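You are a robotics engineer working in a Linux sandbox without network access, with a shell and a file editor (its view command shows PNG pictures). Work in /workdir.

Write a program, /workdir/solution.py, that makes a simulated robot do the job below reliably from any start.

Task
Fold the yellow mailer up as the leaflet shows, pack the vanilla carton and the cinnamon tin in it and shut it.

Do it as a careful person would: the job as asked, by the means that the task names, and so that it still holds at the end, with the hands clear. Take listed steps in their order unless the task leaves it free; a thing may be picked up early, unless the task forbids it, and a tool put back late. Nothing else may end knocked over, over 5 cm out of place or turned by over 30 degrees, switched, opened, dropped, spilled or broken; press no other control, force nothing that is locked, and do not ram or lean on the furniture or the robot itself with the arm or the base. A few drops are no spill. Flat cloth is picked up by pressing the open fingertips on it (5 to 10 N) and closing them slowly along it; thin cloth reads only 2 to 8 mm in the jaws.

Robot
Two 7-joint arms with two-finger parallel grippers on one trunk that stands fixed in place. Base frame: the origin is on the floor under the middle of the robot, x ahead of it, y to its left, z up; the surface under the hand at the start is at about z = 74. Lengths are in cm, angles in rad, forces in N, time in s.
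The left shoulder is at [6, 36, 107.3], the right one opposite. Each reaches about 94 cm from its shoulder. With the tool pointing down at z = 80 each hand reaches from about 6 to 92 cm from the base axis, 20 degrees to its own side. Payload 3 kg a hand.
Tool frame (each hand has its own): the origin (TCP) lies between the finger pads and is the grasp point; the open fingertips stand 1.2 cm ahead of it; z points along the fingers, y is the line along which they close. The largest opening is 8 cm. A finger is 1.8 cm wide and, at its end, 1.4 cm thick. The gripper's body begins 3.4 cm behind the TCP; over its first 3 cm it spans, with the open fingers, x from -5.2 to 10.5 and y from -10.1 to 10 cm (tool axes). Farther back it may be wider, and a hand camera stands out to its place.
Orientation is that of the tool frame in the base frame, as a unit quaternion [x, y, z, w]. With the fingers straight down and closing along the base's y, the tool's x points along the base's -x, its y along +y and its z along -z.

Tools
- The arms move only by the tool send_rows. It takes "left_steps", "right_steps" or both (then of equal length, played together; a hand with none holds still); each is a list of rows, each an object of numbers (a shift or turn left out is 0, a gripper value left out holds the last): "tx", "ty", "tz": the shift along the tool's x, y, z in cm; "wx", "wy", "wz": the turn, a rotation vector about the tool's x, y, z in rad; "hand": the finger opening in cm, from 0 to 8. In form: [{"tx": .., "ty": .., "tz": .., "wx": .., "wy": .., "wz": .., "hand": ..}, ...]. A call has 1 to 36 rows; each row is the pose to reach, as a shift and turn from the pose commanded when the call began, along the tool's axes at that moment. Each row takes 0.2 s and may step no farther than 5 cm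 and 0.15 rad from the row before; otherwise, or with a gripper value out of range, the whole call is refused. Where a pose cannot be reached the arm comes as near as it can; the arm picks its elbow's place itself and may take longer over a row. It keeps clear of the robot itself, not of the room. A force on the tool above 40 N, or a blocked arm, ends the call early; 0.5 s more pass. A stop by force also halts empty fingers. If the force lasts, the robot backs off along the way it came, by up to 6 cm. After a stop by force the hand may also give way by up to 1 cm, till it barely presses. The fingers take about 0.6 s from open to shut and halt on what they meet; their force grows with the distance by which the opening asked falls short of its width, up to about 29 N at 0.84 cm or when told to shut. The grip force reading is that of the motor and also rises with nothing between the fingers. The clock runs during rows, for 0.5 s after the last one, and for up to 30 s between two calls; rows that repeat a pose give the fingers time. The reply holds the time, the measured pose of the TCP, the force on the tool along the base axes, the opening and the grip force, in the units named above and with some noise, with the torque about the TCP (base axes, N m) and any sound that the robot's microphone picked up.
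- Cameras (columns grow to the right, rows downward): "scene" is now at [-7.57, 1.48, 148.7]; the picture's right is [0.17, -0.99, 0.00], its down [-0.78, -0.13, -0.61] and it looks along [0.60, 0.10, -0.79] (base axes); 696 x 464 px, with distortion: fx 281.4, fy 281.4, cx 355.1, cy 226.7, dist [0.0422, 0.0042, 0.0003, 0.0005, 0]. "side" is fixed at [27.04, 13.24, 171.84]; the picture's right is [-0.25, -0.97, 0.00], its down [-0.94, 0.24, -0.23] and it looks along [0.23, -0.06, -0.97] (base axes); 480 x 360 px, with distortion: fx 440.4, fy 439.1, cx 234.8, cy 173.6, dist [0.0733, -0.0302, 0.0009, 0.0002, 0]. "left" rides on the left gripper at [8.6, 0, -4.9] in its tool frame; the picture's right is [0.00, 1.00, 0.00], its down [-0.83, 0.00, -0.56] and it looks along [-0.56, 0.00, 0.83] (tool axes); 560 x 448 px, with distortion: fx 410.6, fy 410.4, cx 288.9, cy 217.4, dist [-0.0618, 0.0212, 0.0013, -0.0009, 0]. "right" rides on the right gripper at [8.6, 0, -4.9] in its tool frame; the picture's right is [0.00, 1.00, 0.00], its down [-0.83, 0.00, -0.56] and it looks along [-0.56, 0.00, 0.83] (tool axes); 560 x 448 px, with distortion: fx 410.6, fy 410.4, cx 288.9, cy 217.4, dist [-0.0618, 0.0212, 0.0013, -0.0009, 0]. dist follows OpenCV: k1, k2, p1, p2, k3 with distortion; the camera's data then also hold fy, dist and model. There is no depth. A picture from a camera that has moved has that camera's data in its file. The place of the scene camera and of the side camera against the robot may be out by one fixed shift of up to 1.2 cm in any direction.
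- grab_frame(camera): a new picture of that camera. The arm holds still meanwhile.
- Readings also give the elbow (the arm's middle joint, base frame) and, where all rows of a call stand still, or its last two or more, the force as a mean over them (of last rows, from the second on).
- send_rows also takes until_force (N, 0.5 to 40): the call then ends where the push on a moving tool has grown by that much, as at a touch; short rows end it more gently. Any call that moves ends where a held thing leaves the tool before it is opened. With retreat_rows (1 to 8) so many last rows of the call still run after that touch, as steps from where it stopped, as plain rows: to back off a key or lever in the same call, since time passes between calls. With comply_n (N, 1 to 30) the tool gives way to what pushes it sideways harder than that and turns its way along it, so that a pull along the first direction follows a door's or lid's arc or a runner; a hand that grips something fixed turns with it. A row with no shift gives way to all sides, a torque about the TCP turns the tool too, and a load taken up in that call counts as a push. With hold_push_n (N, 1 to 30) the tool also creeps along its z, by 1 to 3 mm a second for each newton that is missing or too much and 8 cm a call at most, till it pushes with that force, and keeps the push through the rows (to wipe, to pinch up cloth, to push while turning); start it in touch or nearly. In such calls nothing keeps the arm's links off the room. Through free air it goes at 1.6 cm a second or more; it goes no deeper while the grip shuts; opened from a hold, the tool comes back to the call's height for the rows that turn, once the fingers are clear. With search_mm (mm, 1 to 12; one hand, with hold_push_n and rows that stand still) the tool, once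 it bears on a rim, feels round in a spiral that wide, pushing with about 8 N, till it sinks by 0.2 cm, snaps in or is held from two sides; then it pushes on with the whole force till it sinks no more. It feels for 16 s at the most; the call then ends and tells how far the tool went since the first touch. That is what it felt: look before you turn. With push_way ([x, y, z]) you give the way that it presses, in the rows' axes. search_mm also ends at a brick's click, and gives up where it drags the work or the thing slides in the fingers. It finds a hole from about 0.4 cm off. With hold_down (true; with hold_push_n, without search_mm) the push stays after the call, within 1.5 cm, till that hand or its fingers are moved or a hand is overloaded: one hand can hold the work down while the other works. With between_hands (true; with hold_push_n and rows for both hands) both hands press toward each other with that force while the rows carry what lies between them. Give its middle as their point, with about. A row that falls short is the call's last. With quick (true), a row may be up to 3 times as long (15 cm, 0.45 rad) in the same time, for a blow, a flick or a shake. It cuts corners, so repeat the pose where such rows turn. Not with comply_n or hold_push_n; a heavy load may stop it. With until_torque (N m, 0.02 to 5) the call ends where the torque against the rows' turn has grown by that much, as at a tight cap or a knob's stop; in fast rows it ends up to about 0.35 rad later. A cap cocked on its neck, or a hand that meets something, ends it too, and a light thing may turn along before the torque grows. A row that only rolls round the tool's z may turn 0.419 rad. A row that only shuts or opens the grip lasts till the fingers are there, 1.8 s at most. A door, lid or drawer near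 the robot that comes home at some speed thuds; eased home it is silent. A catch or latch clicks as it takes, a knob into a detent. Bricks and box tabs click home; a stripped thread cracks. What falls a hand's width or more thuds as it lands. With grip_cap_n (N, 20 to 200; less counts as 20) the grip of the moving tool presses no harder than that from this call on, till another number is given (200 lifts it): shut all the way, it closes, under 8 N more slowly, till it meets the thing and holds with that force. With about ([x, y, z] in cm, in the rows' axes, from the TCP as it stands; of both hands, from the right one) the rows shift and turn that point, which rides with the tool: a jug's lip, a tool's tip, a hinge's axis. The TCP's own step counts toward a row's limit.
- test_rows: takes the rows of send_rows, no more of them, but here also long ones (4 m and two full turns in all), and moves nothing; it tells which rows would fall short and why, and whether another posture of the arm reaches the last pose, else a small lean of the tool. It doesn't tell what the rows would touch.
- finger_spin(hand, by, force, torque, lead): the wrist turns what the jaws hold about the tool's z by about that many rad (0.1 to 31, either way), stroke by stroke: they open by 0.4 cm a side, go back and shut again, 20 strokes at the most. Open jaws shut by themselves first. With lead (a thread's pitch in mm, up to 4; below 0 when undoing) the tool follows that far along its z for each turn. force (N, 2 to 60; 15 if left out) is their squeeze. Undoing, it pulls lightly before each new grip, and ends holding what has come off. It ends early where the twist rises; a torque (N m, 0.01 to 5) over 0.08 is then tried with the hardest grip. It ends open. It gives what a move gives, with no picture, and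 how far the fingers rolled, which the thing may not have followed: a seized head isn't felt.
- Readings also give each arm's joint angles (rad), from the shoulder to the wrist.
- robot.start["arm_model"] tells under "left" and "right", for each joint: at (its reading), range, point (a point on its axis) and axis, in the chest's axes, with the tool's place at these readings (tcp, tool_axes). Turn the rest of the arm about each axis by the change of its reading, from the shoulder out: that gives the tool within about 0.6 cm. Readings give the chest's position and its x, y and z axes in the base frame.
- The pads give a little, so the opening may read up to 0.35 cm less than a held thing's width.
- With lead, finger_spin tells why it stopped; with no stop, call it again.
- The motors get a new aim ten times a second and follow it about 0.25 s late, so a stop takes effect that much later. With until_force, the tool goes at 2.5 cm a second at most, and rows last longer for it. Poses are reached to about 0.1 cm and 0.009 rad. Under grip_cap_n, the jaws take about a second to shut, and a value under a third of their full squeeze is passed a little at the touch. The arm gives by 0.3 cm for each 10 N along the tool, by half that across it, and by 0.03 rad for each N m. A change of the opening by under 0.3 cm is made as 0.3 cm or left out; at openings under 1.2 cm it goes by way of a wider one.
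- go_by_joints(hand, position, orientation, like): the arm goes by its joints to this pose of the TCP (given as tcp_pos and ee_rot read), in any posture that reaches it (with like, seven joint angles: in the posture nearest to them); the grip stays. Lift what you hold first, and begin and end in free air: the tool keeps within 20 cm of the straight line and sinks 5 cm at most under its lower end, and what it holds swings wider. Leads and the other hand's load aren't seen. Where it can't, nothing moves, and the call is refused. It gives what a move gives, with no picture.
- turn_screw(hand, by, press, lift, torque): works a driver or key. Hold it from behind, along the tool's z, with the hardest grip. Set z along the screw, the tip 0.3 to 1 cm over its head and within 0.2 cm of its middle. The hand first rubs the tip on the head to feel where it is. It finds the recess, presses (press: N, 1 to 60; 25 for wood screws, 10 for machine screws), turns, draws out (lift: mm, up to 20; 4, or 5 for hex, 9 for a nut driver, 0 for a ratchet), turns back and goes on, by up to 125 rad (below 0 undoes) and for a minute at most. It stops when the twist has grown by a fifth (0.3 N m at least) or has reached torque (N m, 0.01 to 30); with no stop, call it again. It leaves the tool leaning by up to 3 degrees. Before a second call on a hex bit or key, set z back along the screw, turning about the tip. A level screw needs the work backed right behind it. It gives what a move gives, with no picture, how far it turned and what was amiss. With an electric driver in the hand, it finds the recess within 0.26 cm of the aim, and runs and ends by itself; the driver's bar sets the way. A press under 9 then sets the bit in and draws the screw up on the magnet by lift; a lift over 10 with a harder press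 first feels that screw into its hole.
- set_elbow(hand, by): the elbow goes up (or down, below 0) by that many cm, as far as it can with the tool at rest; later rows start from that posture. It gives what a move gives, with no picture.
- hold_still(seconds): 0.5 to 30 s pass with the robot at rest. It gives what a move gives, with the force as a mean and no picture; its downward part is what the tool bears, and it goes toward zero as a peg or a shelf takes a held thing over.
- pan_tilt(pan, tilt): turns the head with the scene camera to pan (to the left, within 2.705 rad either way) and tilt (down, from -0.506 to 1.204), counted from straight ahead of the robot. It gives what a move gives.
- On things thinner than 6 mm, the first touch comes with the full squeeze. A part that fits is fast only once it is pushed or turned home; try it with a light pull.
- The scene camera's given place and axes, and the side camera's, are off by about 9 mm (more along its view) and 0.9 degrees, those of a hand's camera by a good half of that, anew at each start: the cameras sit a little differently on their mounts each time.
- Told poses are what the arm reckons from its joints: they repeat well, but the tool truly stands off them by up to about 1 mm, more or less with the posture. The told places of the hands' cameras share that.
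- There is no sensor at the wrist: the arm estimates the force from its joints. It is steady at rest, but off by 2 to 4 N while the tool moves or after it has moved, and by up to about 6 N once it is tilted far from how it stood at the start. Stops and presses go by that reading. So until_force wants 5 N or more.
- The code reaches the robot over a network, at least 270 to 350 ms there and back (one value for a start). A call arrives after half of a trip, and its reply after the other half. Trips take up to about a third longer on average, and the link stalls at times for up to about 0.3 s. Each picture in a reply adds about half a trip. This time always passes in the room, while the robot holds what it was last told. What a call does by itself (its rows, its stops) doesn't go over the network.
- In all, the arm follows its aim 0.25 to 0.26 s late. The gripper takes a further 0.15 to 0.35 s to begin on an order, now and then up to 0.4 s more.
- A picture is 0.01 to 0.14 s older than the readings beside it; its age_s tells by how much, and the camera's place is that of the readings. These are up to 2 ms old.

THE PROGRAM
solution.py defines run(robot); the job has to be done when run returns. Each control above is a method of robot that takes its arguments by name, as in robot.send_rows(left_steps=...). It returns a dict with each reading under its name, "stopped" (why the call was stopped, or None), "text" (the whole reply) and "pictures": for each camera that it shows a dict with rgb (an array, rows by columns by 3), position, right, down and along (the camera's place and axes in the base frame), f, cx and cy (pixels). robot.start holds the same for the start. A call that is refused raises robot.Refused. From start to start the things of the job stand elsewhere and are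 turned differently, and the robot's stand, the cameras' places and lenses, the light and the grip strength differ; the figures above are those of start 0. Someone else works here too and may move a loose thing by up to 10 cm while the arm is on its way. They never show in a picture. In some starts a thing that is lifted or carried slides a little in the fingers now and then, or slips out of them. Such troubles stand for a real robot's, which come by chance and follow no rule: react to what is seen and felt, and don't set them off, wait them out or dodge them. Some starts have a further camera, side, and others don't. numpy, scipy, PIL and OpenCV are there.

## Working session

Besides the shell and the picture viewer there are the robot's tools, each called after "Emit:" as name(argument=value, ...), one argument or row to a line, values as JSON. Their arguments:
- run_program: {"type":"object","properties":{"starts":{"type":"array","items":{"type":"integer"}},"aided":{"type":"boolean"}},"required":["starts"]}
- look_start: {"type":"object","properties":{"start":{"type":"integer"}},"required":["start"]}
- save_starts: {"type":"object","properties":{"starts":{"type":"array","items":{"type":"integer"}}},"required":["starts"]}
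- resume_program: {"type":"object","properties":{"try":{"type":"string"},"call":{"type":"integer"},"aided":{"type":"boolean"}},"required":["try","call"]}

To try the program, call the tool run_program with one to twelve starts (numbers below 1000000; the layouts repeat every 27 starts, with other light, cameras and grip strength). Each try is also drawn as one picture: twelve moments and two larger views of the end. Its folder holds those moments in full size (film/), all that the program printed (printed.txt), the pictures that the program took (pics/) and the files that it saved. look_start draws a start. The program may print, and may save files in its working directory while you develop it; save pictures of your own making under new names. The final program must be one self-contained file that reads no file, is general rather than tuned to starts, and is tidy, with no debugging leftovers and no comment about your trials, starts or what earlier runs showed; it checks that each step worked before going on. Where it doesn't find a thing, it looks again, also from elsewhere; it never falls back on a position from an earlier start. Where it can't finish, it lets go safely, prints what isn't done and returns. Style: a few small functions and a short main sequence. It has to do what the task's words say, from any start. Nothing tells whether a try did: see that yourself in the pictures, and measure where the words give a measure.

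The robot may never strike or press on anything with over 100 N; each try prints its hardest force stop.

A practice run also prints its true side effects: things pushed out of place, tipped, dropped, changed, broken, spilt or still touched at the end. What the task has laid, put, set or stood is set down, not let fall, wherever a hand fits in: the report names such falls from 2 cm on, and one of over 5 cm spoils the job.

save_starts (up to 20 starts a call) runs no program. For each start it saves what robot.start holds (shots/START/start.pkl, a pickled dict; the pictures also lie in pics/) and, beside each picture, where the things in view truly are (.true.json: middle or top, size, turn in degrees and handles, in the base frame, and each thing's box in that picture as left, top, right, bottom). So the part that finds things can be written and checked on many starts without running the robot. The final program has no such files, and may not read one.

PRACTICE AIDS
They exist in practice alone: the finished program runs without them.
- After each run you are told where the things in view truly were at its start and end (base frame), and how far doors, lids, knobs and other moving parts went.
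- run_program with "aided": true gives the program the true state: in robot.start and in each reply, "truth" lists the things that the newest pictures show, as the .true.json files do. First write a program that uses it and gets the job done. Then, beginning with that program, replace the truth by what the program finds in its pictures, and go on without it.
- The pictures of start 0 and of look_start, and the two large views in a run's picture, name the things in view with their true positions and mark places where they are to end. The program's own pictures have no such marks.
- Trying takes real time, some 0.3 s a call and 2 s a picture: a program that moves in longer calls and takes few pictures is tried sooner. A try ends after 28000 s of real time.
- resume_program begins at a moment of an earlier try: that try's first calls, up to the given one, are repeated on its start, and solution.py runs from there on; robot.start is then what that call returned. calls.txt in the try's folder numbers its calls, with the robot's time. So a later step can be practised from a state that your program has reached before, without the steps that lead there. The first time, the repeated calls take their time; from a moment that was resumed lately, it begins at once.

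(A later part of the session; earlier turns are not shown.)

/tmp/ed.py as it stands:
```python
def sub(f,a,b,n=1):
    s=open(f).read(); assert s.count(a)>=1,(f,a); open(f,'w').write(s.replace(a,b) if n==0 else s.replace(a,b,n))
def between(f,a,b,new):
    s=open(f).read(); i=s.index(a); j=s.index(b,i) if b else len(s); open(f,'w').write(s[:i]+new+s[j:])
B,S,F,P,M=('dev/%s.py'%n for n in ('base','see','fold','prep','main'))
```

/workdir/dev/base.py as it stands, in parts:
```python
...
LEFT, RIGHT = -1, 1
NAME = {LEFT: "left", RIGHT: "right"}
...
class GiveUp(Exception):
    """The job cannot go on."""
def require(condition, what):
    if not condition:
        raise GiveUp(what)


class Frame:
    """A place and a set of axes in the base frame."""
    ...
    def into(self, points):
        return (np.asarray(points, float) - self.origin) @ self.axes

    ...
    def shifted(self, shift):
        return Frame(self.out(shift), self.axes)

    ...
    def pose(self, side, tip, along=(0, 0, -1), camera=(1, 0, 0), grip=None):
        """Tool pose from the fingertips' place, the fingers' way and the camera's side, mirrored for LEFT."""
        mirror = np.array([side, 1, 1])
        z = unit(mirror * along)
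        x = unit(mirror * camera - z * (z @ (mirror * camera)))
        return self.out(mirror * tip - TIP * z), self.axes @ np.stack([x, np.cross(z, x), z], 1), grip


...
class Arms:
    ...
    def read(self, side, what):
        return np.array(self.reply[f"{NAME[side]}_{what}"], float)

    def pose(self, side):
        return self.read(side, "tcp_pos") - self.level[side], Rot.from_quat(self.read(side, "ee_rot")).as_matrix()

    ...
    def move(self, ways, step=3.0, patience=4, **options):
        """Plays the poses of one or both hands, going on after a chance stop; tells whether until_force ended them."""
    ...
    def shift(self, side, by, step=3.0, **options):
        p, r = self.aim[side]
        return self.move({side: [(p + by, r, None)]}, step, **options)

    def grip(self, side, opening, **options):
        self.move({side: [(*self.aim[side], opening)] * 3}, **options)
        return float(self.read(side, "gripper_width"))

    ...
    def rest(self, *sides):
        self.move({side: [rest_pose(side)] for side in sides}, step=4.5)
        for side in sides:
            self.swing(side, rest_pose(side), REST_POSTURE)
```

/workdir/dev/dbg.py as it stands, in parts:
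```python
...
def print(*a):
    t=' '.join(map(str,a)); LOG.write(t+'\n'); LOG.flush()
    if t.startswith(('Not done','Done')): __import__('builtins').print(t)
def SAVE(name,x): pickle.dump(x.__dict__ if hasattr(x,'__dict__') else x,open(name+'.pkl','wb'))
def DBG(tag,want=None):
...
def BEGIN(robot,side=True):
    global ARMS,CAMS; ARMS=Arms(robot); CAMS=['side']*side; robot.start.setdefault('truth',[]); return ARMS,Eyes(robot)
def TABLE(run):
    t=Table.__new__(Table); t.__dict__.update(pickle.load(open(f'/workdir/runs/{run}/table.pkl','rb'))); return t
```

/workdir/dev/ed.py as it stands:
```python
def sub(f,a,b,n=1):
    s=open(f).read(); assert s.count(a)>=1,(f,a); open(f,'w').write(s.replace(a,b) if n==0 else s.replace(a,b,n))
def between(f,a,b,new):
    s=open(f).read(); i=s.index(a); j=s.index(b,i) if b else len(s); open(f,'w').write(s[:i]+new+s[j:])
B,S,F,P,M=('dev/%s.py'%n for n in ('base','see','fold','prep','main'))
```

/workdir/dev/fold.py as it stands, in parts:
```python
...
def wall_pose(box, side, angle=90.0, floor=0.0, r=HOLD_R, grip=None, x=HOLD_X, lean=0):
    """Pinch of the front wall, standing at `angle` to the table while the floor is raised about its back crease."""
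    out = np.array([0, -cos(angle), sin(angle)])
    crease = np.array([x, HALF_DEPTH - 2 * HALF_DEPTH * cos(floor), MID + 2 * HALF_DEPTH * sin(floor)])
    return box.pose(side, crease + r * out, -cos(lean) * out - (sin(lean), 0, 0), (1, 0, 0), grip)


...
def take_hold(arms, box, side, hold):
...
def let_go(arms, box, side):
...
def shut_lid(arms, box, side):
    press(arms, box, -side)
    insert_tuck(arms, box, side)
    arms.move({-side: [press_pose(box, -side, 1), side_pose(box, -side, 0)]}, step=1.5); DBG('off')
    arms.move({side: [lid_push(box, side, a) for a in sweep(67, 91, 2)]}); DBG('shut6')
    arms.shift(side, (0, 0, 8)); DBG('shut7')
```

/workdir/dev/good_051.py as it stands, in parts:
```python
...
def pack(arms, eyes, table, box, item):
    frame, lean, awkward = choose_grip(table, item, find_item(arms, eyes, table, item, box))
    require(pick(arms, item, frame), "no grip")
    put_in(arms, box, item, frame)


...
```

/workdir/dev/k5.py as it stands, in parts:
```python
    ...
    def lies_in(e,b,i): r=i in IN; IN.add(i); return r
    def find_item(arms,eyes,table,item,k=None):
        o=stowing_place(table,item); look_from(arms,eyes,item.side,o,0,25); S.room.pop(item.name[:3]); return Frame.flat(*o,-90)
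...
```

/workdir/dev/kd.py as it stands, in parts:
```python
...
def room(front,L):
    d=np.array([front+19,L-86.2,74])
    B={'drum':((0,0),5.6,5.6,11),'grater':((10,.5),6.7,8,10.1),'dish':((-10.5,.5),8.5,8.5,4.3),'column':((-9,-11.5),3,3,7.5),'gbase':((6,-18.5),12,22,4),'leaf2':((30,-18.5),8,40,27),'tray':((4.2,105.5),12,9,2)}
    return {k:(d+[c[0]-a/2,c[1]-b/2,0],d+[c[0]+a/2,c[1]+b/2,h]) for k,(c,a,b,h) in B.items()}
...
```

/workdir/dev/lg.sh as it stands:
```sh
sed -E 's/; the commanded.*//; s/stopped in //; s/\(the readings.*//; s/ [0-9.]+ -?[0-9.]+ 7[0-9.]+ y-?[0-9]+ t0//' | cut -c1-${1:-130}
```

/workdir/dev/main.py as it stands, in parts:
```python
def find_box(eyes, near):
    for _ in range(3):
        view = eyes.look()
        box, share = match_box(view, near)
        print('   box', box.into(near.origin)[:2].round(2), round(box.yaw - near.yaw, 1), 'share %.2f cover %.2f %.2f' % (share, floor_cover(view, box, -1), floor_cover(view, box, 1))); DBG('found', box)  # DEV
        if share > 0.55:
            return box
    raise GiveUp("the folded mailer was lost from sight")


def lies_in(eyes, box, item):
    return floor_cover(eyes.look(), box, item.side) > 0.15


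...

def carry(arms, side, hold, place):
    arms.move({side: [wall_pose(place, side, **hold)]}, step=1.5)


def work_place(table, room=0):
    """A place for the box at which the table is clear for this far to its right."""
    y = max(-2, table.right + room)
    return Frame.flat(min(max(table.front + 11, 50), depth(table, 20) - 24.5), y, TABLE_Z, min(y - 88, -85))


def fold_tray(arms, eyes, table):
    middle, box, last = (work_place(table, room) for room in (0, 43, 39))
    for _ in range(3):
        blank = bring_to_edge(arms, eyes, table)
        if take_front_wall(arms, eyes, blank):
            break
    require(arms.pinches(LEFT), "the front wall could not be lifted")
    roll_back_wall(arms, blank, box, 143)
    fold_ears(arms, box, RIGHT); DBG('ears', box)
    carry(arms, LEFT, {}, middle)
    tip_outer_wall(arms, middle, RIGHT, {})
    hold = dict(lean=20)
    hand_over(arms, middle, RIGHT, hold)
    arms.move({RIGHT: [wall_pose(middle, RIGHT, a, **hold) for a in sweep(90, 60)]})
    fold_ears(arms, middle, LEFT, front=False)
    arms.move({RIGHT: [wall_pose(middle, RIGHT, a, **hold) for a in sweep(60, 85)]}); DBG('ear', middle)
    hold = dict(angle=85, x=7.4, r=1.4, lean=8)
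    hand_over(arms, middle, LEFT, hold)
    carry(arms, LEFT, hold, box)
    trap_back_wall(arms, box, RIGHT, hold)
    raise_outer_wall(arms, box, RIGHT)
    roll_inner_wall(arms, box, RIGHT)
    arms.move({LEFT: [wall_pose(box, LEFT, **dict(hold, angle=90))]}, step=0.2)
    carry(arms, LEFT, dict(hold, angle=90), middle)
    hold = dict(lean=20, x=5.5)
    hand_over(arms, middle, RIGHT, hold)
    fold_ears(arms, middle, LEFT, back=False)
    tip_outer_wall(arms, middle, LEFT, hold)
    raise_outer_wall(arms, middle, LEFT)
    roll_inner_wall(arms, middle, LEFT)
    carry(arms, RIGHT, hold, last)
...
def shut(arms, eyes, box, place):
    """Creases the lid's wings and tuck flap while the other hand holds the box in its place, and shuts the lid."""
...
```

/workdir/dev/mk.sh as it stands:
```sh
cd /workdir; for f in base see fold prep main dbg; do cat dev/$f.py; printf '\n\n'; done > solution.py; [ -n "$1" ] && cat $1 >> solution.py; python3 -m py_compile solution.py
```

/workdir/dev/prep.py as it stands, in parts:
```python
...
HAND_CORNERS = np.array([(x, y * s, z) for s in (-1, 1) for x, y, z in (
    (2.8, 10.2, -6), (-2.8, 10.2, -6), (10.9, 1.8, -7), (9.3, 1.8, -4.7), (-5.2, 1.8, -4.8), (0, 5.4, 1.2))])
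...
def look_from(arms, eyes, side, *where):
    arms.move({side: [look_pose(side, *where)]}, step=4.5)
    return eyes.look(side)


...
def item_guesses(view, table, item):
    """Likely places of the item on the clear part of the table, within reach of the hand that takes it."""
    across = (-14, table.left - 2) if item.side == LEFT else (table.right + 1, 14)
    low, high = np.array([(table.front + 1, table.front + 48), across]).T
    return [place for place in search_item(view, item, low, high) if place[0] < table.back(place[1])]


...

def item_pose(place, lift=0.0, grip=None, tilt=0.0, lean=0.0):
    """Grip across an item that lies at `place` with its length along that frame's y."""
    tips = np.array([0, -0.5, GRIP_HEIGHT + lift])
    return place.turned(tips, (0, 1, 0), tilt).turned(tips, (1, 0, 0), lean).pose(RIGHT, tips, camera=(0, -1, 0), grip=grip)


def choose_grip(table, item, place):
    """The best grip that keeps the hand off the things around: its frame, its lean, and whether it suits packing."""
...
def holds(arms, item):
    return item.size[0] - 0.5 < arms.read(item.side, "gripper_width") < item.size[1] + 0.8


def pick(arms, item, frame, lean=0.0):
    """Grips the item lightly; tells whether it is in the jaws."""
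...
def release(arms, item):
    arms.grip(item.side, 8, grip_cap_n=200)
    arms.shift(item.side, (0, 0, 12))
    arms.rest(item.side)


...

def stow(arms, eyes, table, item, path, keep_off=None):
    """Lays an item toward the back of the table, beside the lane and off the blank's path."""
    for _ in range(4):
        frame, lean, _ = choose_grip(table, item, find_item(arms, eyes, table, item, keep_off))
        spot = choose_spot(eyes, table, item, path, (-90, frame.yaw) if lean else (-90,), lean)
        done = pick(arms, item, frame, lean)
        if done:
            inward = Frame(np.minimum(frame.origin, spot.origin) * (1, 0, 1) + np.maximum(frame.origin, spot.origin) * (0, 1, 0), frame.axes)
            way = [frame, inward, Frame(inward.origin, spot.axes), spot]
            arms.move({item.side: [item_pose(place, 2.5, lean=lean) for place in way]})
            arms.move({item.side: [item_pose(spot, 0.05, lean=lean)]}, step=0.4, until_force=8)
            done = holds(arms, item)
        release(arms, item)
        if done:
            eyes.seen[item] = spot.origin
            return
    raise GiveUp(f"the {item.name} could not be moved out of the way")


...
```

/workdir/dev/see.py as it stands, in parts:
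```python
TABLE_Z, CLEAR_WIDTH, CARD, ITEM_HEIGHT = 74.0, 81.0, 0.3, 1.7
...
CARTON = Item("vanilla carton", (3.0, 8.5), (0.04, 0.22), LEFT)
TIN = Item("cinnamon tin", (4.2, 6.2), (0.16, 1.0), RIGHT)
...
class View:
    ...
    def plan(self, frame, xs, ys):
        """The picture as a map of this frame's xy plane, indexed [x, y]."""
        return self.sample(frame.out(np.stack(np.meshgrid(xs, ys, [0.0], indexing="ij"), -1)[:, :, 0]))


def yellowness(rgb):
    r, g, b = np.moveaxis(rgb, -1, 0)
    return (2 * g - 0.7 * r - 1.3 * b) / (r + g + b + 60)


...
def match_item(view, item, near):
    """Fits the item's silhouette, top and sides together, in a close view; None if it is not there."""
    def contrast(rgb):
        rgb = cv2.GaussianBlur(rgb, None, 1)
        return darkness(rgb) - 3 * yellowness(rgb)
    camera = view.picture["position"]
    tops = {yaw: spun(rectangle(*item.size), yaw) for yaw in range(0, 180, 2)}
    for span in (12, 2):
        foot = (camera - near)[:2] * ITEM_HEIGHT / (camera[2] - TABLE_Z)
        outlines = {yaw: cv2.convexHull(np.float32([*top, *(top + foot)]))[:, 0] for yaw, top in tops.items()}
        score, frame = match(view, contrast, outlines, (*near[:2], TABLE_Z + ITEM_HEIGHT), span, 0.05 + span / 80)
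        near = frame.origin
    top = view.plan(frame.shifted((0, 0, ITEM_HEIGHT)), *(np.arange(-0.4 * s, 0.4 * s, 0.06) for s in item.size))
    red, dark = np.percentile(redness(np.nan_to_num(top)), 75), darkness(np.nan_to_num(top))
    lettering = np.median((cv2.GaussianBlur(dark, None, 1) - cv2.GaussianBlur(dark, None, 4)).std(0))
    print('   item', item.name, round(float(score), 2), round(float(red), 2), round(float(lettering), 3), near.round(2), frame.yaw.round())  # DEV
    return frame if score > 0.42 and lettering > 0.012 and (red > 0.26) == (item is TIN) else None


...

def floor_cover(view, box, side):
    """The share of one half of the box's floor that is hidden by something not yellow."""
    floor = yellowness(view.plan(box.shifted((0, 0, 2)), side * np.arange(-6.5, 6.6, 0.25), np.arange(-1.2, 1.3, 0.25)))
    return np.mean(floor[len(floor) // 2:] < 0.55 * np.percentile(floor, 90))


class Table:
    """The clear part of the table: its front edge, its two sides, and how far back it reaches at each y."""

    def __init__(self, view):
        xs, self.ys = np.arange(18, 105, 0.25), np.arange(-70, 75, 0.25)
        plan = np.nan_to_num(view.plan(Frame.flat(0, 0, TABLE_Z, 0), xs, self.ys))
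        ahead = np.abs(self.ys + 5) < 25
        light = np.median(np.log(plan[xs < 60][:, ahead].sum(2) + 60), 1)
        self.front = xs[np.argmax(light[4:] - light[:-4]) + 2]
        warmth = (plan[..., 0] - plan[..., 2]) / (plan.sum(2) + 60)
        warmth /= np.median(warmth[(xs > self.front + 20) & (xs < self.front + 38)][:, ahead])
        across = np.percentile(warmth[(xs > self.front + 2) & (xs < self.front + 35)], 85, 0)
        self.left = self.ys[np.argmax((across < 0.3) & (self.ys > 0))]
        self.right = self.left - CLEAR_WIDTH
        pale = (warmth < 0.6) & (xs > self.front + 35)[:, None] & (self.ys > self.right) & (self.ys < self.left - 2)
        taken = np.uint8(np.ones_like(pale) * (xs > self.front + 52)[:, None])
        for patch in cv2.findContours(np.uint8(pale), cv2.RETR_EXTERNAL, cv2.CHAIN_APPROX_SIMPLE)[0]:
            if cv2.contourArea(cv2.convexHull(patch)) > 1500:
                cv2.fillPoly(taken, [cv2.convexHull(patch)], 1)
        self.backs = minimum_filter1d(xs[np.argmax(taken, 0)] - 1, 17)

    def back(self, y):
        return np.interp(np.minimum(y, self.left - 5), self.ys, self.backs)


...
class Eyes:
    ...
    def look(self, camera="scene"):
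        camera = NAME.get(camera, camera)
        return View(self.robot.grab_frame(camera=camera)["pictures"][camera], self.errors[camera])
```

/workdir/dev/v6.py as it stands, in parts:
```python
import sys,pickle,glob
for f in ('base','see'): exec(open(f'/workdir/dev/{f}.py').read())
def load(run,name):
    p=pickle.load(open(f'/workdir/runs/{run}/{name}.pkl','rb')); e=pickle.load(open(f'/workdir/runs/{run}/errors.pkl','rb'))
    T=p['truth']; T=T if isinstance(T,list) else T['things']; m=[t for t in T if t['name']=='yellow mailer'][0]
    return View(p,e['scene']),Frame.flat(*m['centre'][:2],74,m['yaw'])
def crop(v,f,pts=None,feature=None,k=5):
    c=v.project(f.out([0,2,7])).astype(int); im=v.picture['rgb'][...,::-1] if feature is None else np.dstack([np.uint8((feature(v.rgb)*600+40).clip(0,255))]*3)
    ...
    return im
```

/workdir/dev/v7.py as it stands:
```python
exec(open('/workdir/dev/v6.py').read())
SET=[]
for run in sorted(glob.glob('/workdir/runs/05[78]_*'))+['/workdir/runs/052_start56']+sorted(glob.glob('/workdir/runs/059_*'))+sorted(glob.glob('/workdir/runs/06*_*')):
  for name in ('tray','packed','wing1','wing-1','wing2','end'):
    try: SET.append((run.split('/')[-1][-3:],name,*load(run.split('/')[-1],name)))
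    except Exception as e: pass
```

```bash
cd /workdir; for r in 052_start62 052_start77 058_start84 058_start91; do echo == $r; grep -B3 -A4 -E "left the tool" runs/$r/log.txt | grep -E "pick|left the|lowered|packed|\[van|\[cin" | cut -c1-200; done; echo; grep -h "pick " runs/05[1278]*/log.txt | wc -l; python3 - <<'EOF'
import cv2,numpy as np,glob
ims=[]
for r in ('058_start84','058_start91'):
    fs=sorted(glob.glob(f'/workdir/runs/{r}/pics/*_left.png')); print(fs[-8:])
EOF
```

```text
== 052_start62
   pick vanilla carton -92.0 0.0 2.87
  ! 505.1  ['stopped in row 4 (left hand): the held thing left the tool; the commanded pose is now the measured one']
512 lowered 51.2 -1.7 74.1 y-88 t0  L -1,1,2 0.0 R 0,0,0 8.01 
522 packed 51.2 -1.7 74.1 y-88 t0  L -1,2,1 1.01 R 0,0,-1 8.01 
   pick cinnamon tin -92.0 0.0 4.13
== 052_start77
  ! 537.9  ['stopped in row 3 (left hand): the held thing left the tool; the commanded pose is now the measured one']
592 packed 52.4 -2.0 74.1 y-87 t0  L -1,0,1 3.89 R -1,2,0 8.0  [vanilla 51.2 0.9 75.1 y3 t0]
   pick cinnamon tin -90.0 0.0 4.14
  ! 606.5  ['stopped in row 9 (right hand): the held thing left the tool; the commanded pose is now the measured one']
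613 lowered 52.4 -2.0 74.1 y-87 t0 liw=66 riw=76 row=44 rwt=38 L -1,-1,2 3.89 R 0,3,13 0.0  [cinnamo 57.1 -24.9 74.8 y173 t0]
623 packed 52.4 -2.1 74.1 y-87 t0 riw=64 rwt=45 L -1,0,0 3.89 R -2,1,2 1.0 
631 around err -0.10 4.20 yaw 10.0 rbe=70 rfe=88 L 0,0,2 3.89 R -1,-1,4 7.99  [vanilla 52.6 1.0 75.1 y11 t0]
== 058_start84
  ! 415.6  ['stopped in row 13 (right hand): the held thing left the tool; the commanded pose is now the measured one']
  ! 528.4  ['stopped in row 13 (left hand): the held thing left the tool; the commanded pose is now the measured one']
   pick vanilla carton -90.0 0.0 2.88
  ! 618.0  ['stopped in row 18 (left hand): the held thing left the tool; the commanded pose is now the measured one']
629 found err -0.05 -0.29 yaw -0.1  L -1,-1,0 8.0 R 0,0,-1 7.96  [vanilla 50.3 9.8 74.8 y-179 t0]
== 058_start91
  ! 413.7  ['stopped in row 13 (right hand): the held thing left the tool; the commanded pose is now the measured one']
   pick vanilla carton -92.0 0.0 2.89
  ! 600.5  ['stopped in row 7 (left hand): the held thing left the tool; the commanded pose is now the measured one']
602 lowered 51.5 -5.9 74.9 y-84 t7 bw=90.1 L -1,-1,-1 0.0 R -1,0,0 8.01  [vanilla 54.2 7.5 74.8 y-175 t0]

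110
['/workdir/runs/058_start84/pics/010_left.png', '/workdir/runs/058_start84/pics/012_left.png', '/workdir/runs/058_start84/pics/046_left.png', '/workdir/runs/058_start84/pics/054_left.png', '/workdir/runs/058_start84/pics/335_left.png', '/workdir/runs/058_start84/pics/351_left.png', '/workdir/runs/058_start84/pics/364_left.png', '/workdir/runs/058_start84/pics/366_left.png']
['/workdir/runs/058_start91/pics/048_left.png', '/workdir/runs/058_start91/pics/130_left.png', '/workdir/runs/058_start91/pics/343_left.png', '/workdir/runs/058_start91/pics/362_left.png', '/workdir/runs/058_start91/pics/375_left.png', '/workdir/runs/058_start91/pics/377_left.png', '/workdir/runs/058_start91/pics/379_left.png', '/workdir/runs/058_start91/pics/381_left.png']
```

```bash
cd /workdir; cat > /tmp/e4.py <<'EOF'
exec(open('dev/ed.py').read())
between(S,'def floor_cover','class Table','''def seen_inside(view, box, item):
    """How far from the box's middle the item lies on its own half of the floor; None if that half is bare."""
    xs = np.arange(-6.5, 6.6, 0.25)
    floor = yellowness(view.plan(box.shifted((0, 0, 2)), item.side * xs, np.arange(-1.2, 1.3, 0.25)))
    covered = xs[(xs >= 0) & (np.mean(floor < 0.55 * np.percentile(floor, 90), 1) > 0.5)]
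    return covered[0] + item.size[0] / 2 if len(covered) > 3 else None


''')
sub(S,'''    """Fits the item's silhouette, top and sides together, in a close view; None if it is not there."""''','''    """Fits the item's silhouette in a close view: how well shape and colour fit, whether it bears print, its frame."""''')
sub(S,"return frame if score > 0.42 and lettering > 0.012 and (red > 0.26) == (item is TIN) else None","return score * ((red > 0.26) == (item is TIN)), lettering > 0.012, frame")
between(P,'def find_item','def item_pose','''def room(box, place):
    """How far a place lies outside the folded box's walls."""
    x, y, _ = np.abs(box.into(place)) - (9, 5.5, 0)
    return np.hypot(max(x, 0), max(y, 0))


def close_views(arms, eyes, table, item, box):
    """Looks closely at likely patches, picked from the head's view and then from the hand's."""
    last = eyes.seen.get(item)
    for across in (None, 20, 0):
        view = eyes.look() if across is None else look_from(arms, eyes, item.side, (table.front + 20, -across * item.side), 0, 50)
        guesses = [guess for guess in item_guesses(view, table, item) if not box or room(box, guess) > 1]
        for guess in sorted(guesses, key=lambda p: last is None or np.linalg.norm(p - last) > 3)[:4]:
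            for azimuth in (0, 60):
                yield look_from(arms, eyes, item.side, guess, azimuth, 40 if box and room(box, guess) < 16 else 25), guess
        arms.rest(item.side)


def find_item(arms, eyes, table, item, box=None):
    """The first patch that shows the item's shape, colour and print, or else the best one without print."""
    best, found = 0.5, None
    for view, guess in close_views(arms, eyes, table, item, box):
        score, printed, place = match_item(view, item, guess)
        if score > (0.42 if printed else best) and (not box or room(box, place.origin) > 1):
            best, found = score, place
            if printed:
                break
    require(found, f"the {item.name} was not found")
    eyes.seen[item] = found.origin
    return found


''')
sub(P,'def stow(arms, eyes, table, item, path, keep_off=None):','def stow(arms, eyes, table, item, path, box=None):')
sub(P,'find_item(arms, eyes, table, item, keep_off))','find_item(arms, eyes, table, item, box))')
sub(P,'return item.size[0] - 0.5 < arms','return ITEM_HEIGHT - 0.4 < arms')
sub(M,"'share %.2f cover %.2f %.2f' % (share, floor_cover(view, box, -1), floor_cover(view, box, 1)))","'share %.2f' % share, seen_inside(view, box, CARTON), seen_inside(view, box, TIN))")
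between(M,'def lies_in','def work_place','''def carry(arms, side, hold, place):
    arms.move({side: [wall_pose(place, side, **hold)]}, step=1.5)


def move_box(arms, side, box, place):
    hold = dict(x=5.5, lean=20, r=3)
    take_hold(arms, box, side, hold)
    carry(arms, side, hold, place)
    let_go(arms, place, side)


def fetch_back(arms, eyes, table, box, item):
    """Draws the box aside from an item that lies close to it, lays the item away, and puts the box back."""
    aside = box.shifted((-14 * item.side, 0, 0))
    move_box(arms, -item.side, box, aside)
    stow(arms, eyes, table, item, [box], aside); DBG('fetched')
    move_box(arms, -item.side, find_box(eyes, aside), box)


def packing_pose(box, item, lift, x=PACKED_X, grip=None):
    """The hand over the item's half of the box, or beside it; inside, it leans away from the side wall."""
    tilt = -6 * item.side if x < 8 else 0
    return item_pose(box.shifted((x * item.side, 0.3 - FORWARD, CARD)), lift, grip, tilt)


def lift_in(arms, box, item, frame):
    """Carries the held item low to the box, and over its side wall."""
    way = [item_pose(frame, 2), item_pose(Frame(frame.origin, box.axes), 2)]
    way += [packing_pose(box, item, *station) for station in ((1.7, 24), (7.5, 13.5), (7.5,), (2.8,))]
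    arms.move({item.side: way})


def set_down(arms, box, item):
    """Lowers the item to the box's floor and withdraws; tells whether it stayed in the jaws all the way down."""
    if holds(arms, item):
        arms.move({item.side: [packing_pose(box, item, 0.45)]}, step=0.4, until_force=10); DBG('lowered')
    held = holds(arms, item)
    arms.grip(item.side, arms.read(item.side, "gripper_width") + 1, grip_cap_n=200)
    arms.move({item.side: [packing_pose(box, item, 8), packing_pose(box, item, 14, 24)]})
    arms.rest(item.side); DBG('packed')
    return held


def grip_inside(arms, box, item, x):
    """Draws an item that has slipped into the box to its spot with the closed fingertips, and grips it there."""
    side, start = item.side, min(x, 5)
    arms.move({side: [packing_pose(box, item, 14, 24, 0), packing_pose(box, item, 8, start), packing_pose(box, item, 4, start)]})
    arms.move({side: [packing_pose(box, item, 0.6, start)]}, step=0.15, until_force=6)
    arms.shift(side, (0, 0, -0.15)); DBG('on it')
    arms.shift(side, box.axes @ ((PACKED_X - x) * side, 0, 0), step=0.4); DBG('drawn')
    arms.move({side: [packing_pose(box, item, 4)] + [packing_pose(box, item, 4, grip=item.size[0] + 1.2)] * 3})
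    arms.move({side: [packing_pose(box, item, 0.2)]}, step=0.2, until_force=8)
    arms.grip(side, 0, grip_cap_n=20); DBG('regripped')
    arms.move({side: [packing_pose(box, item, 1.5)]}, step=0.5)


def pack(arms, eyes, table, box, item):
    """Goes on until the item has been set down in the box and is seen there; returns where the box stands."""
    tried = held = False
    for _ in range(8):
        box = find_box(eyes, box)
        x = seen_inside(eyes.look(), box, item) if tried else None
        if x is not None and held:
            return box
        if x is not None:
            grip_inside(arms, box, item, x)
            held = set_down(arms, box, item)
            continue
        place = None if tried else find_item(arms, eyes, table, item, box)
        if tried or room(box, place.origin) < 14:
            fetch_back(arms, eyes, table, box, item)
            tried = False
            continue
        frame, _, plain = choose_grip(table, item, place)
        frame = frame.shifted((0, -FORWARD, 0))
        if not plain:
            stow(arms, eyes, table, item, [box], box)
        elif tried := pick(arms, item, frame):
            lift_in(arms, box, item, frame)
            held = set_down(arms, box, item)
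        else:
            release(arms, item)
    raise GiveUp(f"the {item.name} could not be packed")


''')
s=open(M).read(); open(M,'w').write('PACKED_X, FORWARD = 3.1, 0.9\n\n\n'+s)
EOF
python3 /tmp/e4.py; grep -n "def carry" dev/*.py; cat > /tmp/v8.py <<'EOF'
exec(open('/workdir/dev/v7.py').read())
for r,n,v,f in SET:
    if n in('packed','tray'):
        T=v.picture['truth']; T=T if isinstance(T,list) else T['things']
        print(r,n,seen_inside(v,f,CARTON),seen_inside(v,f,TIN),[(t['name'][:3],*f.into(t['centre'])[:2].round(1)) for t in T if t['name'] in('vanilla carton','cinnamon tin') and n=='packed'])
EOF
python3 /tmp/v8.py | sed 's/np.float64//g'
```

```text
dev/good_051.py:937:def carry(arms, side, hold, place):
dev/main.py:14:def carry(arms, side, hold, place):
t55 packed 3.5 3.1 [('van', (-3.1), (0.4)), ('cin', (3.3), (0.2))]
104 tray None None []
104 packed 3.0 3.35 [('van', (-3.0), (0.5)), ('cin', (3.3), (0.2))]
107 tray None None []
t83 tray None None []
t83 packed 3.25 3.35 [('van', (-3.0), (-0.1)), ('cin', (3.3), (0.1))]
t84 tray None None []
t85 tray None None []
t85 packed 3.5 3.35 [('van', (-3.1), (0.7)), ('cin', (3.3), (0.3))]
t86 tray None None []
t86 packed 3.5 3.1 [('van', (-3.3), (0.0)), ('cin', (3.2), (-0.6))]
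t88 tray None None []
t88 packed 3.25 3.35 [('van', (-3.0), (0.8)), ('cin', (3.6), (0.3))]
t89 tray None None []
t91 tray None None []
t56 tray None None []
t56 packed 3.25 3.1 [('van', (-3.0), (0.0)), ('cin', (3.2), (-0.1))]
t86 packed None None [('van', (-18.4), (23.9)), ('cin', (29.5), (19.4))]
```

```bash
cd /workdir; cat > /tmp/e5.py <<'EOF'
exec(open('dev/ed.py').read())
between(P,'def room(box','def close_views','''def room(box, places, half_width=9.0):
    """How far the nearest of these places lies outside the folded box."""
    outside = np.abs(box.into(places)[..., :2]) - (half_width, 5.6)
    return np.linalg.norm(outside.clip(0), axis=-1).min()


''')
between(M,'def lift_in','def set_down','''def take_up(arms, eyes, table, box, item):
    """Grips the item as packing needs it, after laying it anew if it lies awkwardly; returns the grip's frame."""
    for _ in range(6):
        frame, _, plain = choose_grip(table, item, find_item(arms, eyes, table, item, box))
        frame = frame.shifted((0, -FORWARD, 0))
        p, r, _ = item_pose(frame)
        if room(box, np.vstack([HAND_CORNERS, HAND_CORNERS / 2]) @ r.T + p, 12.8) < 1.2:
            arms.rest(item.side)
            box = fetch_back(arms, eyes, table, box, item)
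        elif not plain:
            stow(arms, eyes, table, item, [box], box)
        elif pick(arms, item, frame):
            return frame
        else:
            release(arms, item)
    raise GiveUp(f"the {item.name} could not be picked up")


def lift_in(arms, box, item, frame):
    """Carries the held item low to the box, round the lid's wing, and over the side wall."""
    x, y, _ = box.into(frame.origin)
    wide = box.shifted((item.side * max(item.side * x, 24.5), y, 0))
    way = [item_pose(frame, 2), item_pose(Frame(wide.origin, frame.axes), 2), item_pose(wide, 2)]
    way += [packing_pose(box, item, *station) for station in ((1.7, 24.5), (7.5, 13.5), (7.5,), (2.8,))]
    arms.move({item.side: way})


''')
sub(M,'''    move_box(arms, -item.side, find_box(eyes, aside), box)
''','''    move_box(arms, -item.side, find_box(eyes, aside), box)
    return find_box(eyes, box)
''')
between(M,'def pack(','def work_place','''def pack(arms, eyes, table, box, item):
    """Goes on until the item has been set down in the box and is seen there; returns where the box stands."""
    x = None
    for _ in range(5):
        if x is None:
            frame = take_up(arms, eyes, table, box, item)
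            box = find_box(eyes, box)
            lift_in(arms, box, item, frame)
        else:
            grip_inside(arms, box, item, x)
        held = set_down(arms, box, item)
        box = find_box(eyes, box)
        x = seen_inside(eyes.look(), box, item)
        if x is None:
            box = fetch_back(arms, eyes, table, box, item)
        elif held:
            return box
    raise GiveUp(f"the {item.name} could not be packed")


''')
EOF
python3 /tmp/e5.py; cat > dev/x4.py <<'EOF'
def run(robot):
    global lift_in
    arms,eyes=BEGIN(robot); R='058_start86'; table=TABLE(R); box=work_place(table,39); side=LEFT
    lv=pickle.load(open(f'/workdir/runs/{R}/level.pkl','rb')); arms.level=lv; arms.aim={s:arms.pose(s) for s in NAME}
    eyes.errors=pickle.load(open(f'/workdir/runs/{R}/errors.pkl','rb')); SAVE('errors',eyes.errors)
    arms.aim[RIGHT]=wall_pose(box,RIGHT,x=5.5,lean=20)[:2]
    let_go(arms,box,RIGHT); place=box
    real=lift_in; DROPS={CARTON:[11.0,5.6],TIN:[12.0,4.5]}
    def dropping(arms,box,item,frame):
        if not DROPS[item]: return real(arms,box,item,frame)
        at=DROPS[item].pop(0); x, y, _ = box.into(frame.origin)
        wide = box.shifted((item.side * max(item.side * x, 24.5), y, 0))
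        arms.move({item.side:[item_pose(frame, 2), item_pose(Frame(wide.origin, frame.axes), 2), item_pose(wide, 2)]+[packing_pose(box, item, *s) for s in ((1.7, 24.5), (7.5, 13.5), (7.5,at))]})
        arms.grip(item.side,6); arms.grip(item.side,0); DBG('dropped')
        arms.move({item.side:[packing_pose(box, item, *s) for s in ((7.5,), (2.8,))]})
    lift_in=dropping
    try:
        for item in (CARTON,TIN): box=pack(arms,eyes,table,box,item)
        shut(arms,eyes,box,place)
    except GiveUp as e: print('Not done',e)
EOF
sed -i 's/sweep(67, 91, 2)/sweep(67, 95, 2)/' dev/fold.py; sh dev/mk.sh dev/x4.py
```

```text
(no output)
```

Emit:
resume_program(
  try="058_start86",
  call=281,
  aided=true,
)

```text
start 86: the program ran to its end; ended at 882 s after 151 calls; force stops 0; side effects: gm vanilla was dropped, not set down; vanilla carton was let fall 8 cm into its place; picture: runs/070_start86/film.png
truly, at the start (base frame, cm): yellow mailer middle [59.1, 6.5, 74.1], turned -97.0 degrees; vanilla carton middle [61.3, 35.0, 74.8], turned 34.0 degrees; yellow mailer inside top [59.5, 6.5, 74.3], turned -97.0 degrees; cinnamon tin middle [63.1, -29.1, 74.8], turned -57.0 degrees; yellow mailer left inner wall middle [61.2, 24.7, 74.1], turned to 0.0 degrees (shut 90.0, open 0.0); yellow mailer left wall top middle [60.8, 21.5, 74.1], turned to 0.0 degrees (shut 90.0, open 0.0); yellow mailer right inner wall middle [56.9, -11.7, 74.1], turned to 0.0 degrees (shut 90.0, open 0.0); yellow mailer left outer wall middle [60.4, 18.2, 74.1], turned to -0.0 degrees (shut 90.0, open 0.0); yellow mailer right wall top middle [57.3, -8.5, 74.1], turned to 0.0 degrees (shut 90.0, open 0.0); yellow mailer left front ear middle [52.2, 18.3, 74.1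], turned to -0.0 degrees (shut 90.0, open 0.0); yellow mailer right outer wall middle [57.7, -5.2, 74.1], turned to -0.0 degrees (shut 90.0, open 0.0); shredding drum middle [62.5, -39.5, 79.5], turned -90.0 degrees; yellow mailer right back ear middle [66.0, -5.2, 74.1], turned to 0.0 degrees (shut 90.0, open 0.0); yellow mailer left back ear middle [68.5, 16.4, 74.1], turned to 0.0 degrees (shut 90.0, open 0.0); yellow mailer right front ear middle [49.6, -3.3, 74.1], turned to -0.0 degrees (shut 90.0, open 0.0); grater housing middle [72.5, -39.0, 79.0], turned -90.0 degrees
truly, at the end (base frame, cm): yellow mailer middle [55.3, 2.9, 74.1], turned -84.0 degrees; vanilla carton middle [54.6, 7.6, 75.1], turned 7.0 degrees; yellow mailer inside top [55.7, 2.9, 74.3], turned -84.0 degrees; cinnamon tin middle [76.6, -23.1, 74.8], turned -180.0 degrees; shredding drum middle [62.5, -39.5, 79.5], turned -90.0 degrees; grater housing middle [72.5, -39.0, 79.0], turned -90.0 degrees; yellow dish middle [52.0, -39.0, 76.1], turned -90.0 degrees; grater column middle [53.5, -51.0, 77.7], turned -90.0 degrees; hinge pin middle [65.7, 56.5, 74.8], turned -90.0 degrees; yellow mailer left lid wing middle [59.4, 13.2, 85.3], turned to 0.4 degrees (shut 90.0, open 0.0); cheddar chunk middle [53.5, -60.0, 76.1], turned -90.0 degrees; grater base middle [68.5, -58.0, 76.0], turned -90.0 degrees; heat dial middle [75.5, 53.5, 74.8], turned -90.0 degrees; yellow mailer left wall top middle [54.4, 11.3, 80.1], turned to 84.1 degrees (shut 90.0, open 0.0); drip tray middle [66.7, 66.0, 75.0], turned -90.0 degrees; yellow mailer left outer wall middle [54.4, 11.7, 77.1], turned to 89.5 degrees (shut 90.0, open 0.0)
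truly, parts that move: yellow mailer left inner wall turns from 90 (shut) to 0 (open) degrees: 0 at the start, 0 to 95.2 on the way, 95.2 at the end; yellow mailer left wall top turns from 90 (shut) to 0 (open) degrees: 0 at the start, 0 to 84.1 on the way, 84.1 at the end; yellow mailer right inner wall turns from 90 (shut) to 0 (open) degrees: 0 at the start, 0 to 91.8 on the way, 91.8 at the end; yellow mailer left outer wall turns from 90 (shut) to 0 (open) degrees: -0 at the start, -0 to 89.6 on the way, 89.5 at the end; yellow mailer right wall top turns from 90 (shut) to 0 (open) degrees: 0 at the start, 0 to 87.5 on the way, 87.5 at the end; yellow mailer left front ear turns from 90 (shut) to 0 (open) degrees: -0 at the start, -0 to -0 on the way, -0 at the end; yellow mailer right outer wall turns from 90 (shut) to 0 (open) degrees: -0 at the start, -0 to 89.5 on the way, 89.5 at the end; yellow mailer right back ear turns from 90 (shut) to 0 (open) degrees: 0 at the start, 0 to 89.5 on the way, 89.5 at the end
Not done the vanilla carton could not be packed
```

```bash
cd /workdir; cat runs/070_start86/log.txt | sh dev/lg.sh 150
```

```text
591 up err -0.10 -0.04 yaw 0.0 bw=89.5 fw=90.4 l=4 liw=95 low=90 lwt=84 riw=92 row=90 rwt=88 L 0,0,1 3.04 R -2,0,1 8.0 
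   item vanilla carton 0.52 0.13 0.048 [77.4  25.28 74.  ] 90.0
   pick vanilla carton -90.0 0.0 2.9
   box [ 0.07 -0.1 ] 0.3 share 0.93 None None
612 found err -0.04 -0.14 yaw -0.3  L 0,1,0 2.9 R 0,1,1 8.0 
624 dropped  L -1,2,0 0.0 R 1,1,0 8.0  [vanilla 53.7 15.5 74.8 y5 t0]
634 packed  L 1,-1,0 0.99 R -1,0,2 8.0 
   box [-0.   -0.02] 0.2 share 0.93 None None
634 found err -0.04 -0.17 yaw -0.5  L 1,-1,0 0.99 R -1,0,2 8.0 
649 taken err -0.12 0.04 yaw 0.5  L 0,-1,0 0.99 R -1,-1,-1 0.29 
660 up err -0.06 0.00 yaw -0.5  L 0,0,-2 0.99 R -2,-1,-1 8.0 
   item vanilla carton 0.56 0.04 0.009 [53.5  15.54 74.  ] 94.0
   item vanilla carton 0.66 0.14 0.033 [53.43 15.54 74.  ] 94.0
   pick vanilla carton -86.0 0 2.9
699 fetched rbe=90 L 0,1,0 7.95 R 0,0,2 8.0  [vanilla 77.0 25.0 74.8 y0 t0]
   box [ 0.23 -0.13] 0.2 share 0.80 None None
699 found err 0.17 -0.12 yaw -0.6  L 0,1,0 7.95 R 0,0,2 8.0 
714 taken err 0.19 0.07 yaw 0.4  L 1,1,1 7.95 R -1,-2,1 0.29 
724 up err 0.18 0.01 yaw 0.5  L 0,0,0 7.95 R 0,0,0 8.0 
   box [-0.3  -0.08] 0.7 share 0.93 None None
733 found err -0.12 -0.07 yaw -0.1  L -1,2,0 7.95 R 0,2,0 8.0 
   item vanilla carton 0.53 0.14 0.048 [77.45 25.05 74.  ] 88.0
   pick vanilla carton -92.0 0.0 2.9
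   box [ 0.03 -0.01] 0.2 share 0.93 None None
745 found err -0.09 -0.08 yaw -0.3  L 0,0,0 2.9 R 1,0,-1 8.0 
758 dropped  L 0,0,-1 0.0 R 0,1,1 8.0  [vanilla 54.2 9.9 75.1 y6 t0]
768 packed  L 0,2,-1 0.99 R 1,0,2 8.0 
   box [-0.02  0.02] -0.0 share 0.91 5.75 None
768 found err -0.11 -0.06 yaw -0.3  L 0,2,-1 0.99 R 1,0,2 8.0 
  ! 781.0  ["row 23 (left hand): the force on the tool changed by as much as was asked
782 on it  L -1,1,3 0.0 R 0,0,1 8.0 
785 drawn  L -1,2,0 0.0 R 0,-1,1 8.0 
  ! 792.8  ["row 19 (left hand): the force on the tool changed by as much as was asked
796 regripped  L 0,0,6 0.0 R 0,0,0 8.0  [vanilla 54.4 8.8 75.1 y6 t0]
806 packed  L 0,1,-2 0.99 R -1,0,0 8.0 
   box [-0.65 -0.09] -0.0 share 0.95 5.25 None
806 found err -0.06 -0.13 yaw -0.3  L 0,1,-2 0.99 R -1,0,0 8.0 
  ! 817.3  ["row 22 (left hand): the force on the tool changed by as much as was asked
818 on it  L 2,-1,3 0.0 R 0,1,1 8.0 
821 drawn  L 1,1,-2 0.0 R 0,1,1 8.0 
  ! 828.7  ["row 19 (left hand): the force on the tool changed by as much as was asked
832 regripped  L 1,-1,4 0.0 R -1,1,0 8.0 
842 packed  L -1,-1,0 0.99 R -1,1,2 8.0 
   box [-0.57 -0.13] 0.7 share 0.92 5.25 None
842 found err -0.01 -0.13 yaw -1.0  L -1,-1,0 0.99 R -1,1,2 8.0 
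  ! 853.6  ["row 23 (left hand): the force on the tool changed by as much as was asked
855 on it  L -1,2,5 0.0 R 0,0,1 8.0 
857 drawn  L 0,-1,3 0.0 R 0,0,1 8.0  [vanilla 54.6 7.5 75.2 y6 t4]
  ! 865.2  ["row 19 (left hand): the force on the tool changed by as much as was asked
868 regripped  L -2,-1,6 0.0 R 0,-1,2 8.0 
879 packed  L 1,1,0 0.99 R 0,1,1 8.0 
   box [-0.28 -0.05] -0.1 share 0.92 5.0 None
879 found err -0.08 -0.10 yaw -0.9  L 1,1,0 0.99 R 0,1,1 8.0 
Not done the vanilla carton could not be packed
```

```bash
cd /workdir; cat > /tmp/e6.py <<'EOF'
exec(open('dev/ed.py').read())
between(M,'def packing_pose','def take_up','''def packing_pose(box, item, lift, x=PACKED_X, tilt=6, grip=None):
    """The hand at x from the box's middle toward the item's side, leaning away from the wall on that side."""
    return item_pose(box.shifted((x * item.side, 0.3 - FORWARD, CARD)), lift, grip, -tilt * item.side)


''')
sub(M,"((1.7, 24.5), (7.5, 13.5), (7.5,), (2.8,))","((1.7, 24.5, 0), (7.5, 13.5, 0), (7.5,), (2.8,))")
between(M,'def set_down','def pack(','''def withdraw(arms, box, item):
    arms.move({item.side: [packing_pose(box, item, 8), packing_pose(box, item, 14, 24, 0)]})
    arms.rest(item.side)


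def set_down(arms, box, item):
    """Lowers the item to the box's floor and withdraws; tells whether it stayed in the jaws all the way down."""
    if holds(arms, item):
        arms.move({item.side: [packing_pose(box, item, 0.45)]}, step=0.4, until_force=10); DBG('lowered')
    held = holds(arms, item)
    arms.grip(item.side, arms.read(item.side, "gripper_width") + 1, grip_cap_n=200)
    withdraw(arms, box, item); DBG('packed')
    return held


def reach_in(arms, box, item, lift, *how):
    way = [packing_pose(box, item, 14, 24, 0, how[-1]), packing_pose(box, item, 8, *how), packing_pose(box, item, 4, *how)]
    arms.move({item.side: way})
    arms.move({item.side: [packing_pose(box, item, lift, *how)]}, step=0.15, until_force=8)


def reseat(arms, box, item, x):
    """Sets an item that slipped into the box down anew, and tells so; one too near the wall is only drawn inward."""
    if x + item.size[0] / 2 > 5.7:
        reach_in(arms, box, item, 0.6, min(x, 5), 0, 0)
        arms.shift(item.side, box.axes @ ((PACKED_X - x) * item.side, 0, 0), step=0.3, hold_push_n=8); DBG('drawn')
        withdraw(arms, box, item)
        return False
    reach_in(arms, box, item, 0.2, x, 6, item.size[0] + 1.1)
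    arms.grip(item.side, 0, grip_cap_n=20); DBG('regripped')
    arms.move({item.side: [packing_pose(box, item, 1.5, x), packing_pose(box, item, 1.5)]}, step=0.5)
    return set_down(arms, box, item)


''')
between(M,'def pack(','def work_place','''def pack(arms, eyes, table, box, item):
    """Goes on until the item has been set down in the box and is seen there; returns where the box stands."""
    x = None
    for _ in range(8):
        if x is None:
            frame = take_up(arms, eyes, table, box, item)
            box = find_box(eyes, box)
            lift_in(arms, box, item, frame)
        seated = set_down(arms, box, item) if x is None else reseat(arms, box, item, x)
        box = find_box(eyes, box)
        x = seen_inside(eyes.look(), box, item)
        if x is None:
            box = fetch_back(arms, eyes, table, box, item)
        elif seated:
            return box
    require(x is not None, f"the {item.name} could not be packed")
    print(f"The {item.name} slipped into the box and could not be set down anew.")
    return box


''')
EOF
python3 /tmp/e6.py; sed -i 's/DROPS={CARTON:\[11.0,5.6\],TIN:\[12.0,4.5\]}/DROPS={CARTON:[5.6],TIN:[12.0,3.0]}/; s/((1.7, 24.5), (7.5, 13.5), (7.5,at))/((1.7, 24.5,0), (7.5, 13.5,0), (7.5,at,0))/' dev/x4.py; sh dev/mk.sh dev/x4.py
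```

```text
(no output)
```

Emit:
resume_program(
  try="058_start86",
  call=281,
  aided=true,
)

```text
start 86: the program ran to its end; ended at 650 s after 32 calls; force stops 2, the hardest at 40 N; side effects: gm vanilla is still touched; gm vanilla was dropped, not set down; vanilla carton was let fall 6 cm into its place; picture: runs/071_start86/film.png
truly, at the start (base frame, cm): yellow mailer middle [59.1, 6.5, 74.1], turned -97.0 degrees; vanilla carton middle [61.3, 35.0, 74.8], turned 34.0 degrees; yellow mailer inside top [59.5, 6.5, 74.3], turned -97.0 degrees; cinnamon tin middle [63.1, -29.1, 74.8], turned -57.0 degrees; yellow mailer left inner wall middle [61.2, 24.7, 74.1], turned to 0.0 degrees (shut 90.0, open 0.0); yellow mailer left wall top middle [60.8, 21.5, 74.1], turned to 0.0 degrees (shut 90.0, open 0.0); yellow mailer right inner wall middle [56.9, -11.7, 74.1], turned to 0.0 degrees (shut 90.0, open 0.0); yellow mailer left outer wall middle [60.4, 18.2, 74.1], turned to -0.0 degrees (shut 90.0, open 0.0); yellow mailer right wall top middle [57.3, -8.5, 74.1], turned to 0.0 degrees (shut 90.0, open 0.0); yellow mailer left front ear middle [52.2, 18.3, 74.1], turned to -0.0 degrees (shut 90.0, open 0.0); yellow mailer right outer wall middle [57.7, -5.2, 74.1], turned to -0.0 degrees (shut 90.0, open 0.0); shredding drum middle [62.5, -39.5, 79.5], turned -90.0 degrees; yellow mailer right back ear middle [66.0, -5.2, 74.1], turned to 0.0 degrees (shut 90.0, open 0.0); yellow mailer left back ear middle [68.5, 16.4, 74.1], turned to 0.0 degrees (shut 90.0, open 0.0); yellow mailer right front ear middle [49.6, -3.3, 74.1], turned to -0.0 degrees (shut 90.0, open 0.0); grater housing middle [72.5, -39.0, 79.0], turned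 -90.0 degrees
truly, at the end (base frame, cm): yellow mailer middle [54.8, 4.4, 74.1], turned -85.0 degrees; vanilla carton middle [54.2, 9.5, 75.1], turned 6.0 degrees; yellow mailer inside top [55.2, 4.5, 74.3], turned -85.0 degrees; cinnamon tin middle [76.6, -23.1, 74.8], turned -180.0 degrees; yellow mailer left inner wall middle [54.1, 12.5, 77.2], turned to 95.2 degrees (shut 90.0, open 0.0); yellow mailer left outer wall middle [54.1, 13.2, 77.1], turned to 89.6 degrees (shut 90.0, open 0.0); yellow mailer front wall middle [49.5, 4.0, 77.1], turned to 90.4 degrees (shut 90.0, open 0.0); yellow mailer left wall top middle [54.1, 12.9, 80.1], turned to 84.1 degrees (shut 90.0, open 0.0); yellow mailer back wall middle [60.2, 4.9, 77.1], turned to 89.5 degrees (shut 90.0, open 0.0); yellow mailer lid middle [60.0, 4.9, 85.3], turned to 3.5 degrees (shut 90.0, open 0.0); yellow mailer right inner wall middle [55.5, -3.7, 77.2], turned to 91.8 degrees (shut 90.0, open 0.0); yellow mailer left lid wing middle [59.1, 14.7, 85.3], turned to 0.4 degrees (shut 90.0, open 0.0); yellow mailer right wall top middle [55.6, -4.1, 80.1], turned to 87.5 degrees (shut 90.0, open 0.0); yellow mailer right outer wall middle [55.6, -4.4, 77.1], turned to 89.5 degrees (shut 90.0, open 0.0); yellow mailer right lid wing middle [60.8, -5.0, 85.3], turned to 1.3 degrees (shut 90.0, open 0.0); yellow mailer tuck flap middle [59.6, 4.8, 93.1], turned to -0.0 degrees (shut 90.0, open 0.0)
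truly, parts that move: yellow mailer left inner wall turns from 90 (shut) to 0 (open) degrees: 0 at the start, 0 to 95.2 on the way, 95.2 at the end; yellow mailer left wall top turns from 90 (shut) to 0 (open) degrees: 0 at the start, 0 to 84.1 on the way, 84.1 at the end; yellow mailer right inner wall turns from 90 (shut) to 0 (open) degrees: 0 at the start, 0 to 91.8 on the way, 91.8 at the end; yellow mailer left outer wall turns from 90 (shut) to 0 (open) degrees: -0 at the start, -0 to 89.6 on the way, 89.6 at the end; yellow mailer right wall top turns from 90 (shut) to 0 (open) degrees: 0 at the start, 0 to 87.5 on the way, 87.5 at the end; yellow mailer left front ear turns from 90 (shut) to 0 (open) degrees: -0 at the start, -0 to -0 on the way, -0 at the end; yellow mailer right outer wall turns from 90 (shut) to 0 (open) degrees: -0 at the start, -0 to 89.5 on the way, 89.5 at the end; yellow mailer right back ear turns from 90 (shut) to 0 (open) degrees: 0 at the start, 0 to 0 on the way, 0 at the end
Not done a hand is blocked
```

```bash
cd /workdir; cat runs/071_start86/log.txt | grep -v -E " (found|up|taken) err" | sh dev/lg.sh 130
```

```text
   item vanilla carton 0.5 0.13 0.047 [77.47 25.35 74.  ] 90.0
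   pick vanilla carton -90.0 0.0 2.9
   box [ 0.06 -0.12] 0.4 share 0.92 None None
624 dropped  L -1,1,-2 0.0 R -1,1,2 8.0  [vanilla 54.0 10.2 75.1 y5 t0]
634 packed  L 1,0,1 0.99 R -1,1,2 8.0 
   box [-0.01  0.04] 0.4 share 0.92 5.75 None
  ! 646.4  ["row 23 (left hand): the force on the tool changed by as much as was asked
  ! 648.3  ['row 6 (left hand): the force on the tool passed its limit at 40 N 
  ! 649.7  ['row 3 (left hand): the force on the tool passed its limit at 40 N 
Not done a hand is blocked
```

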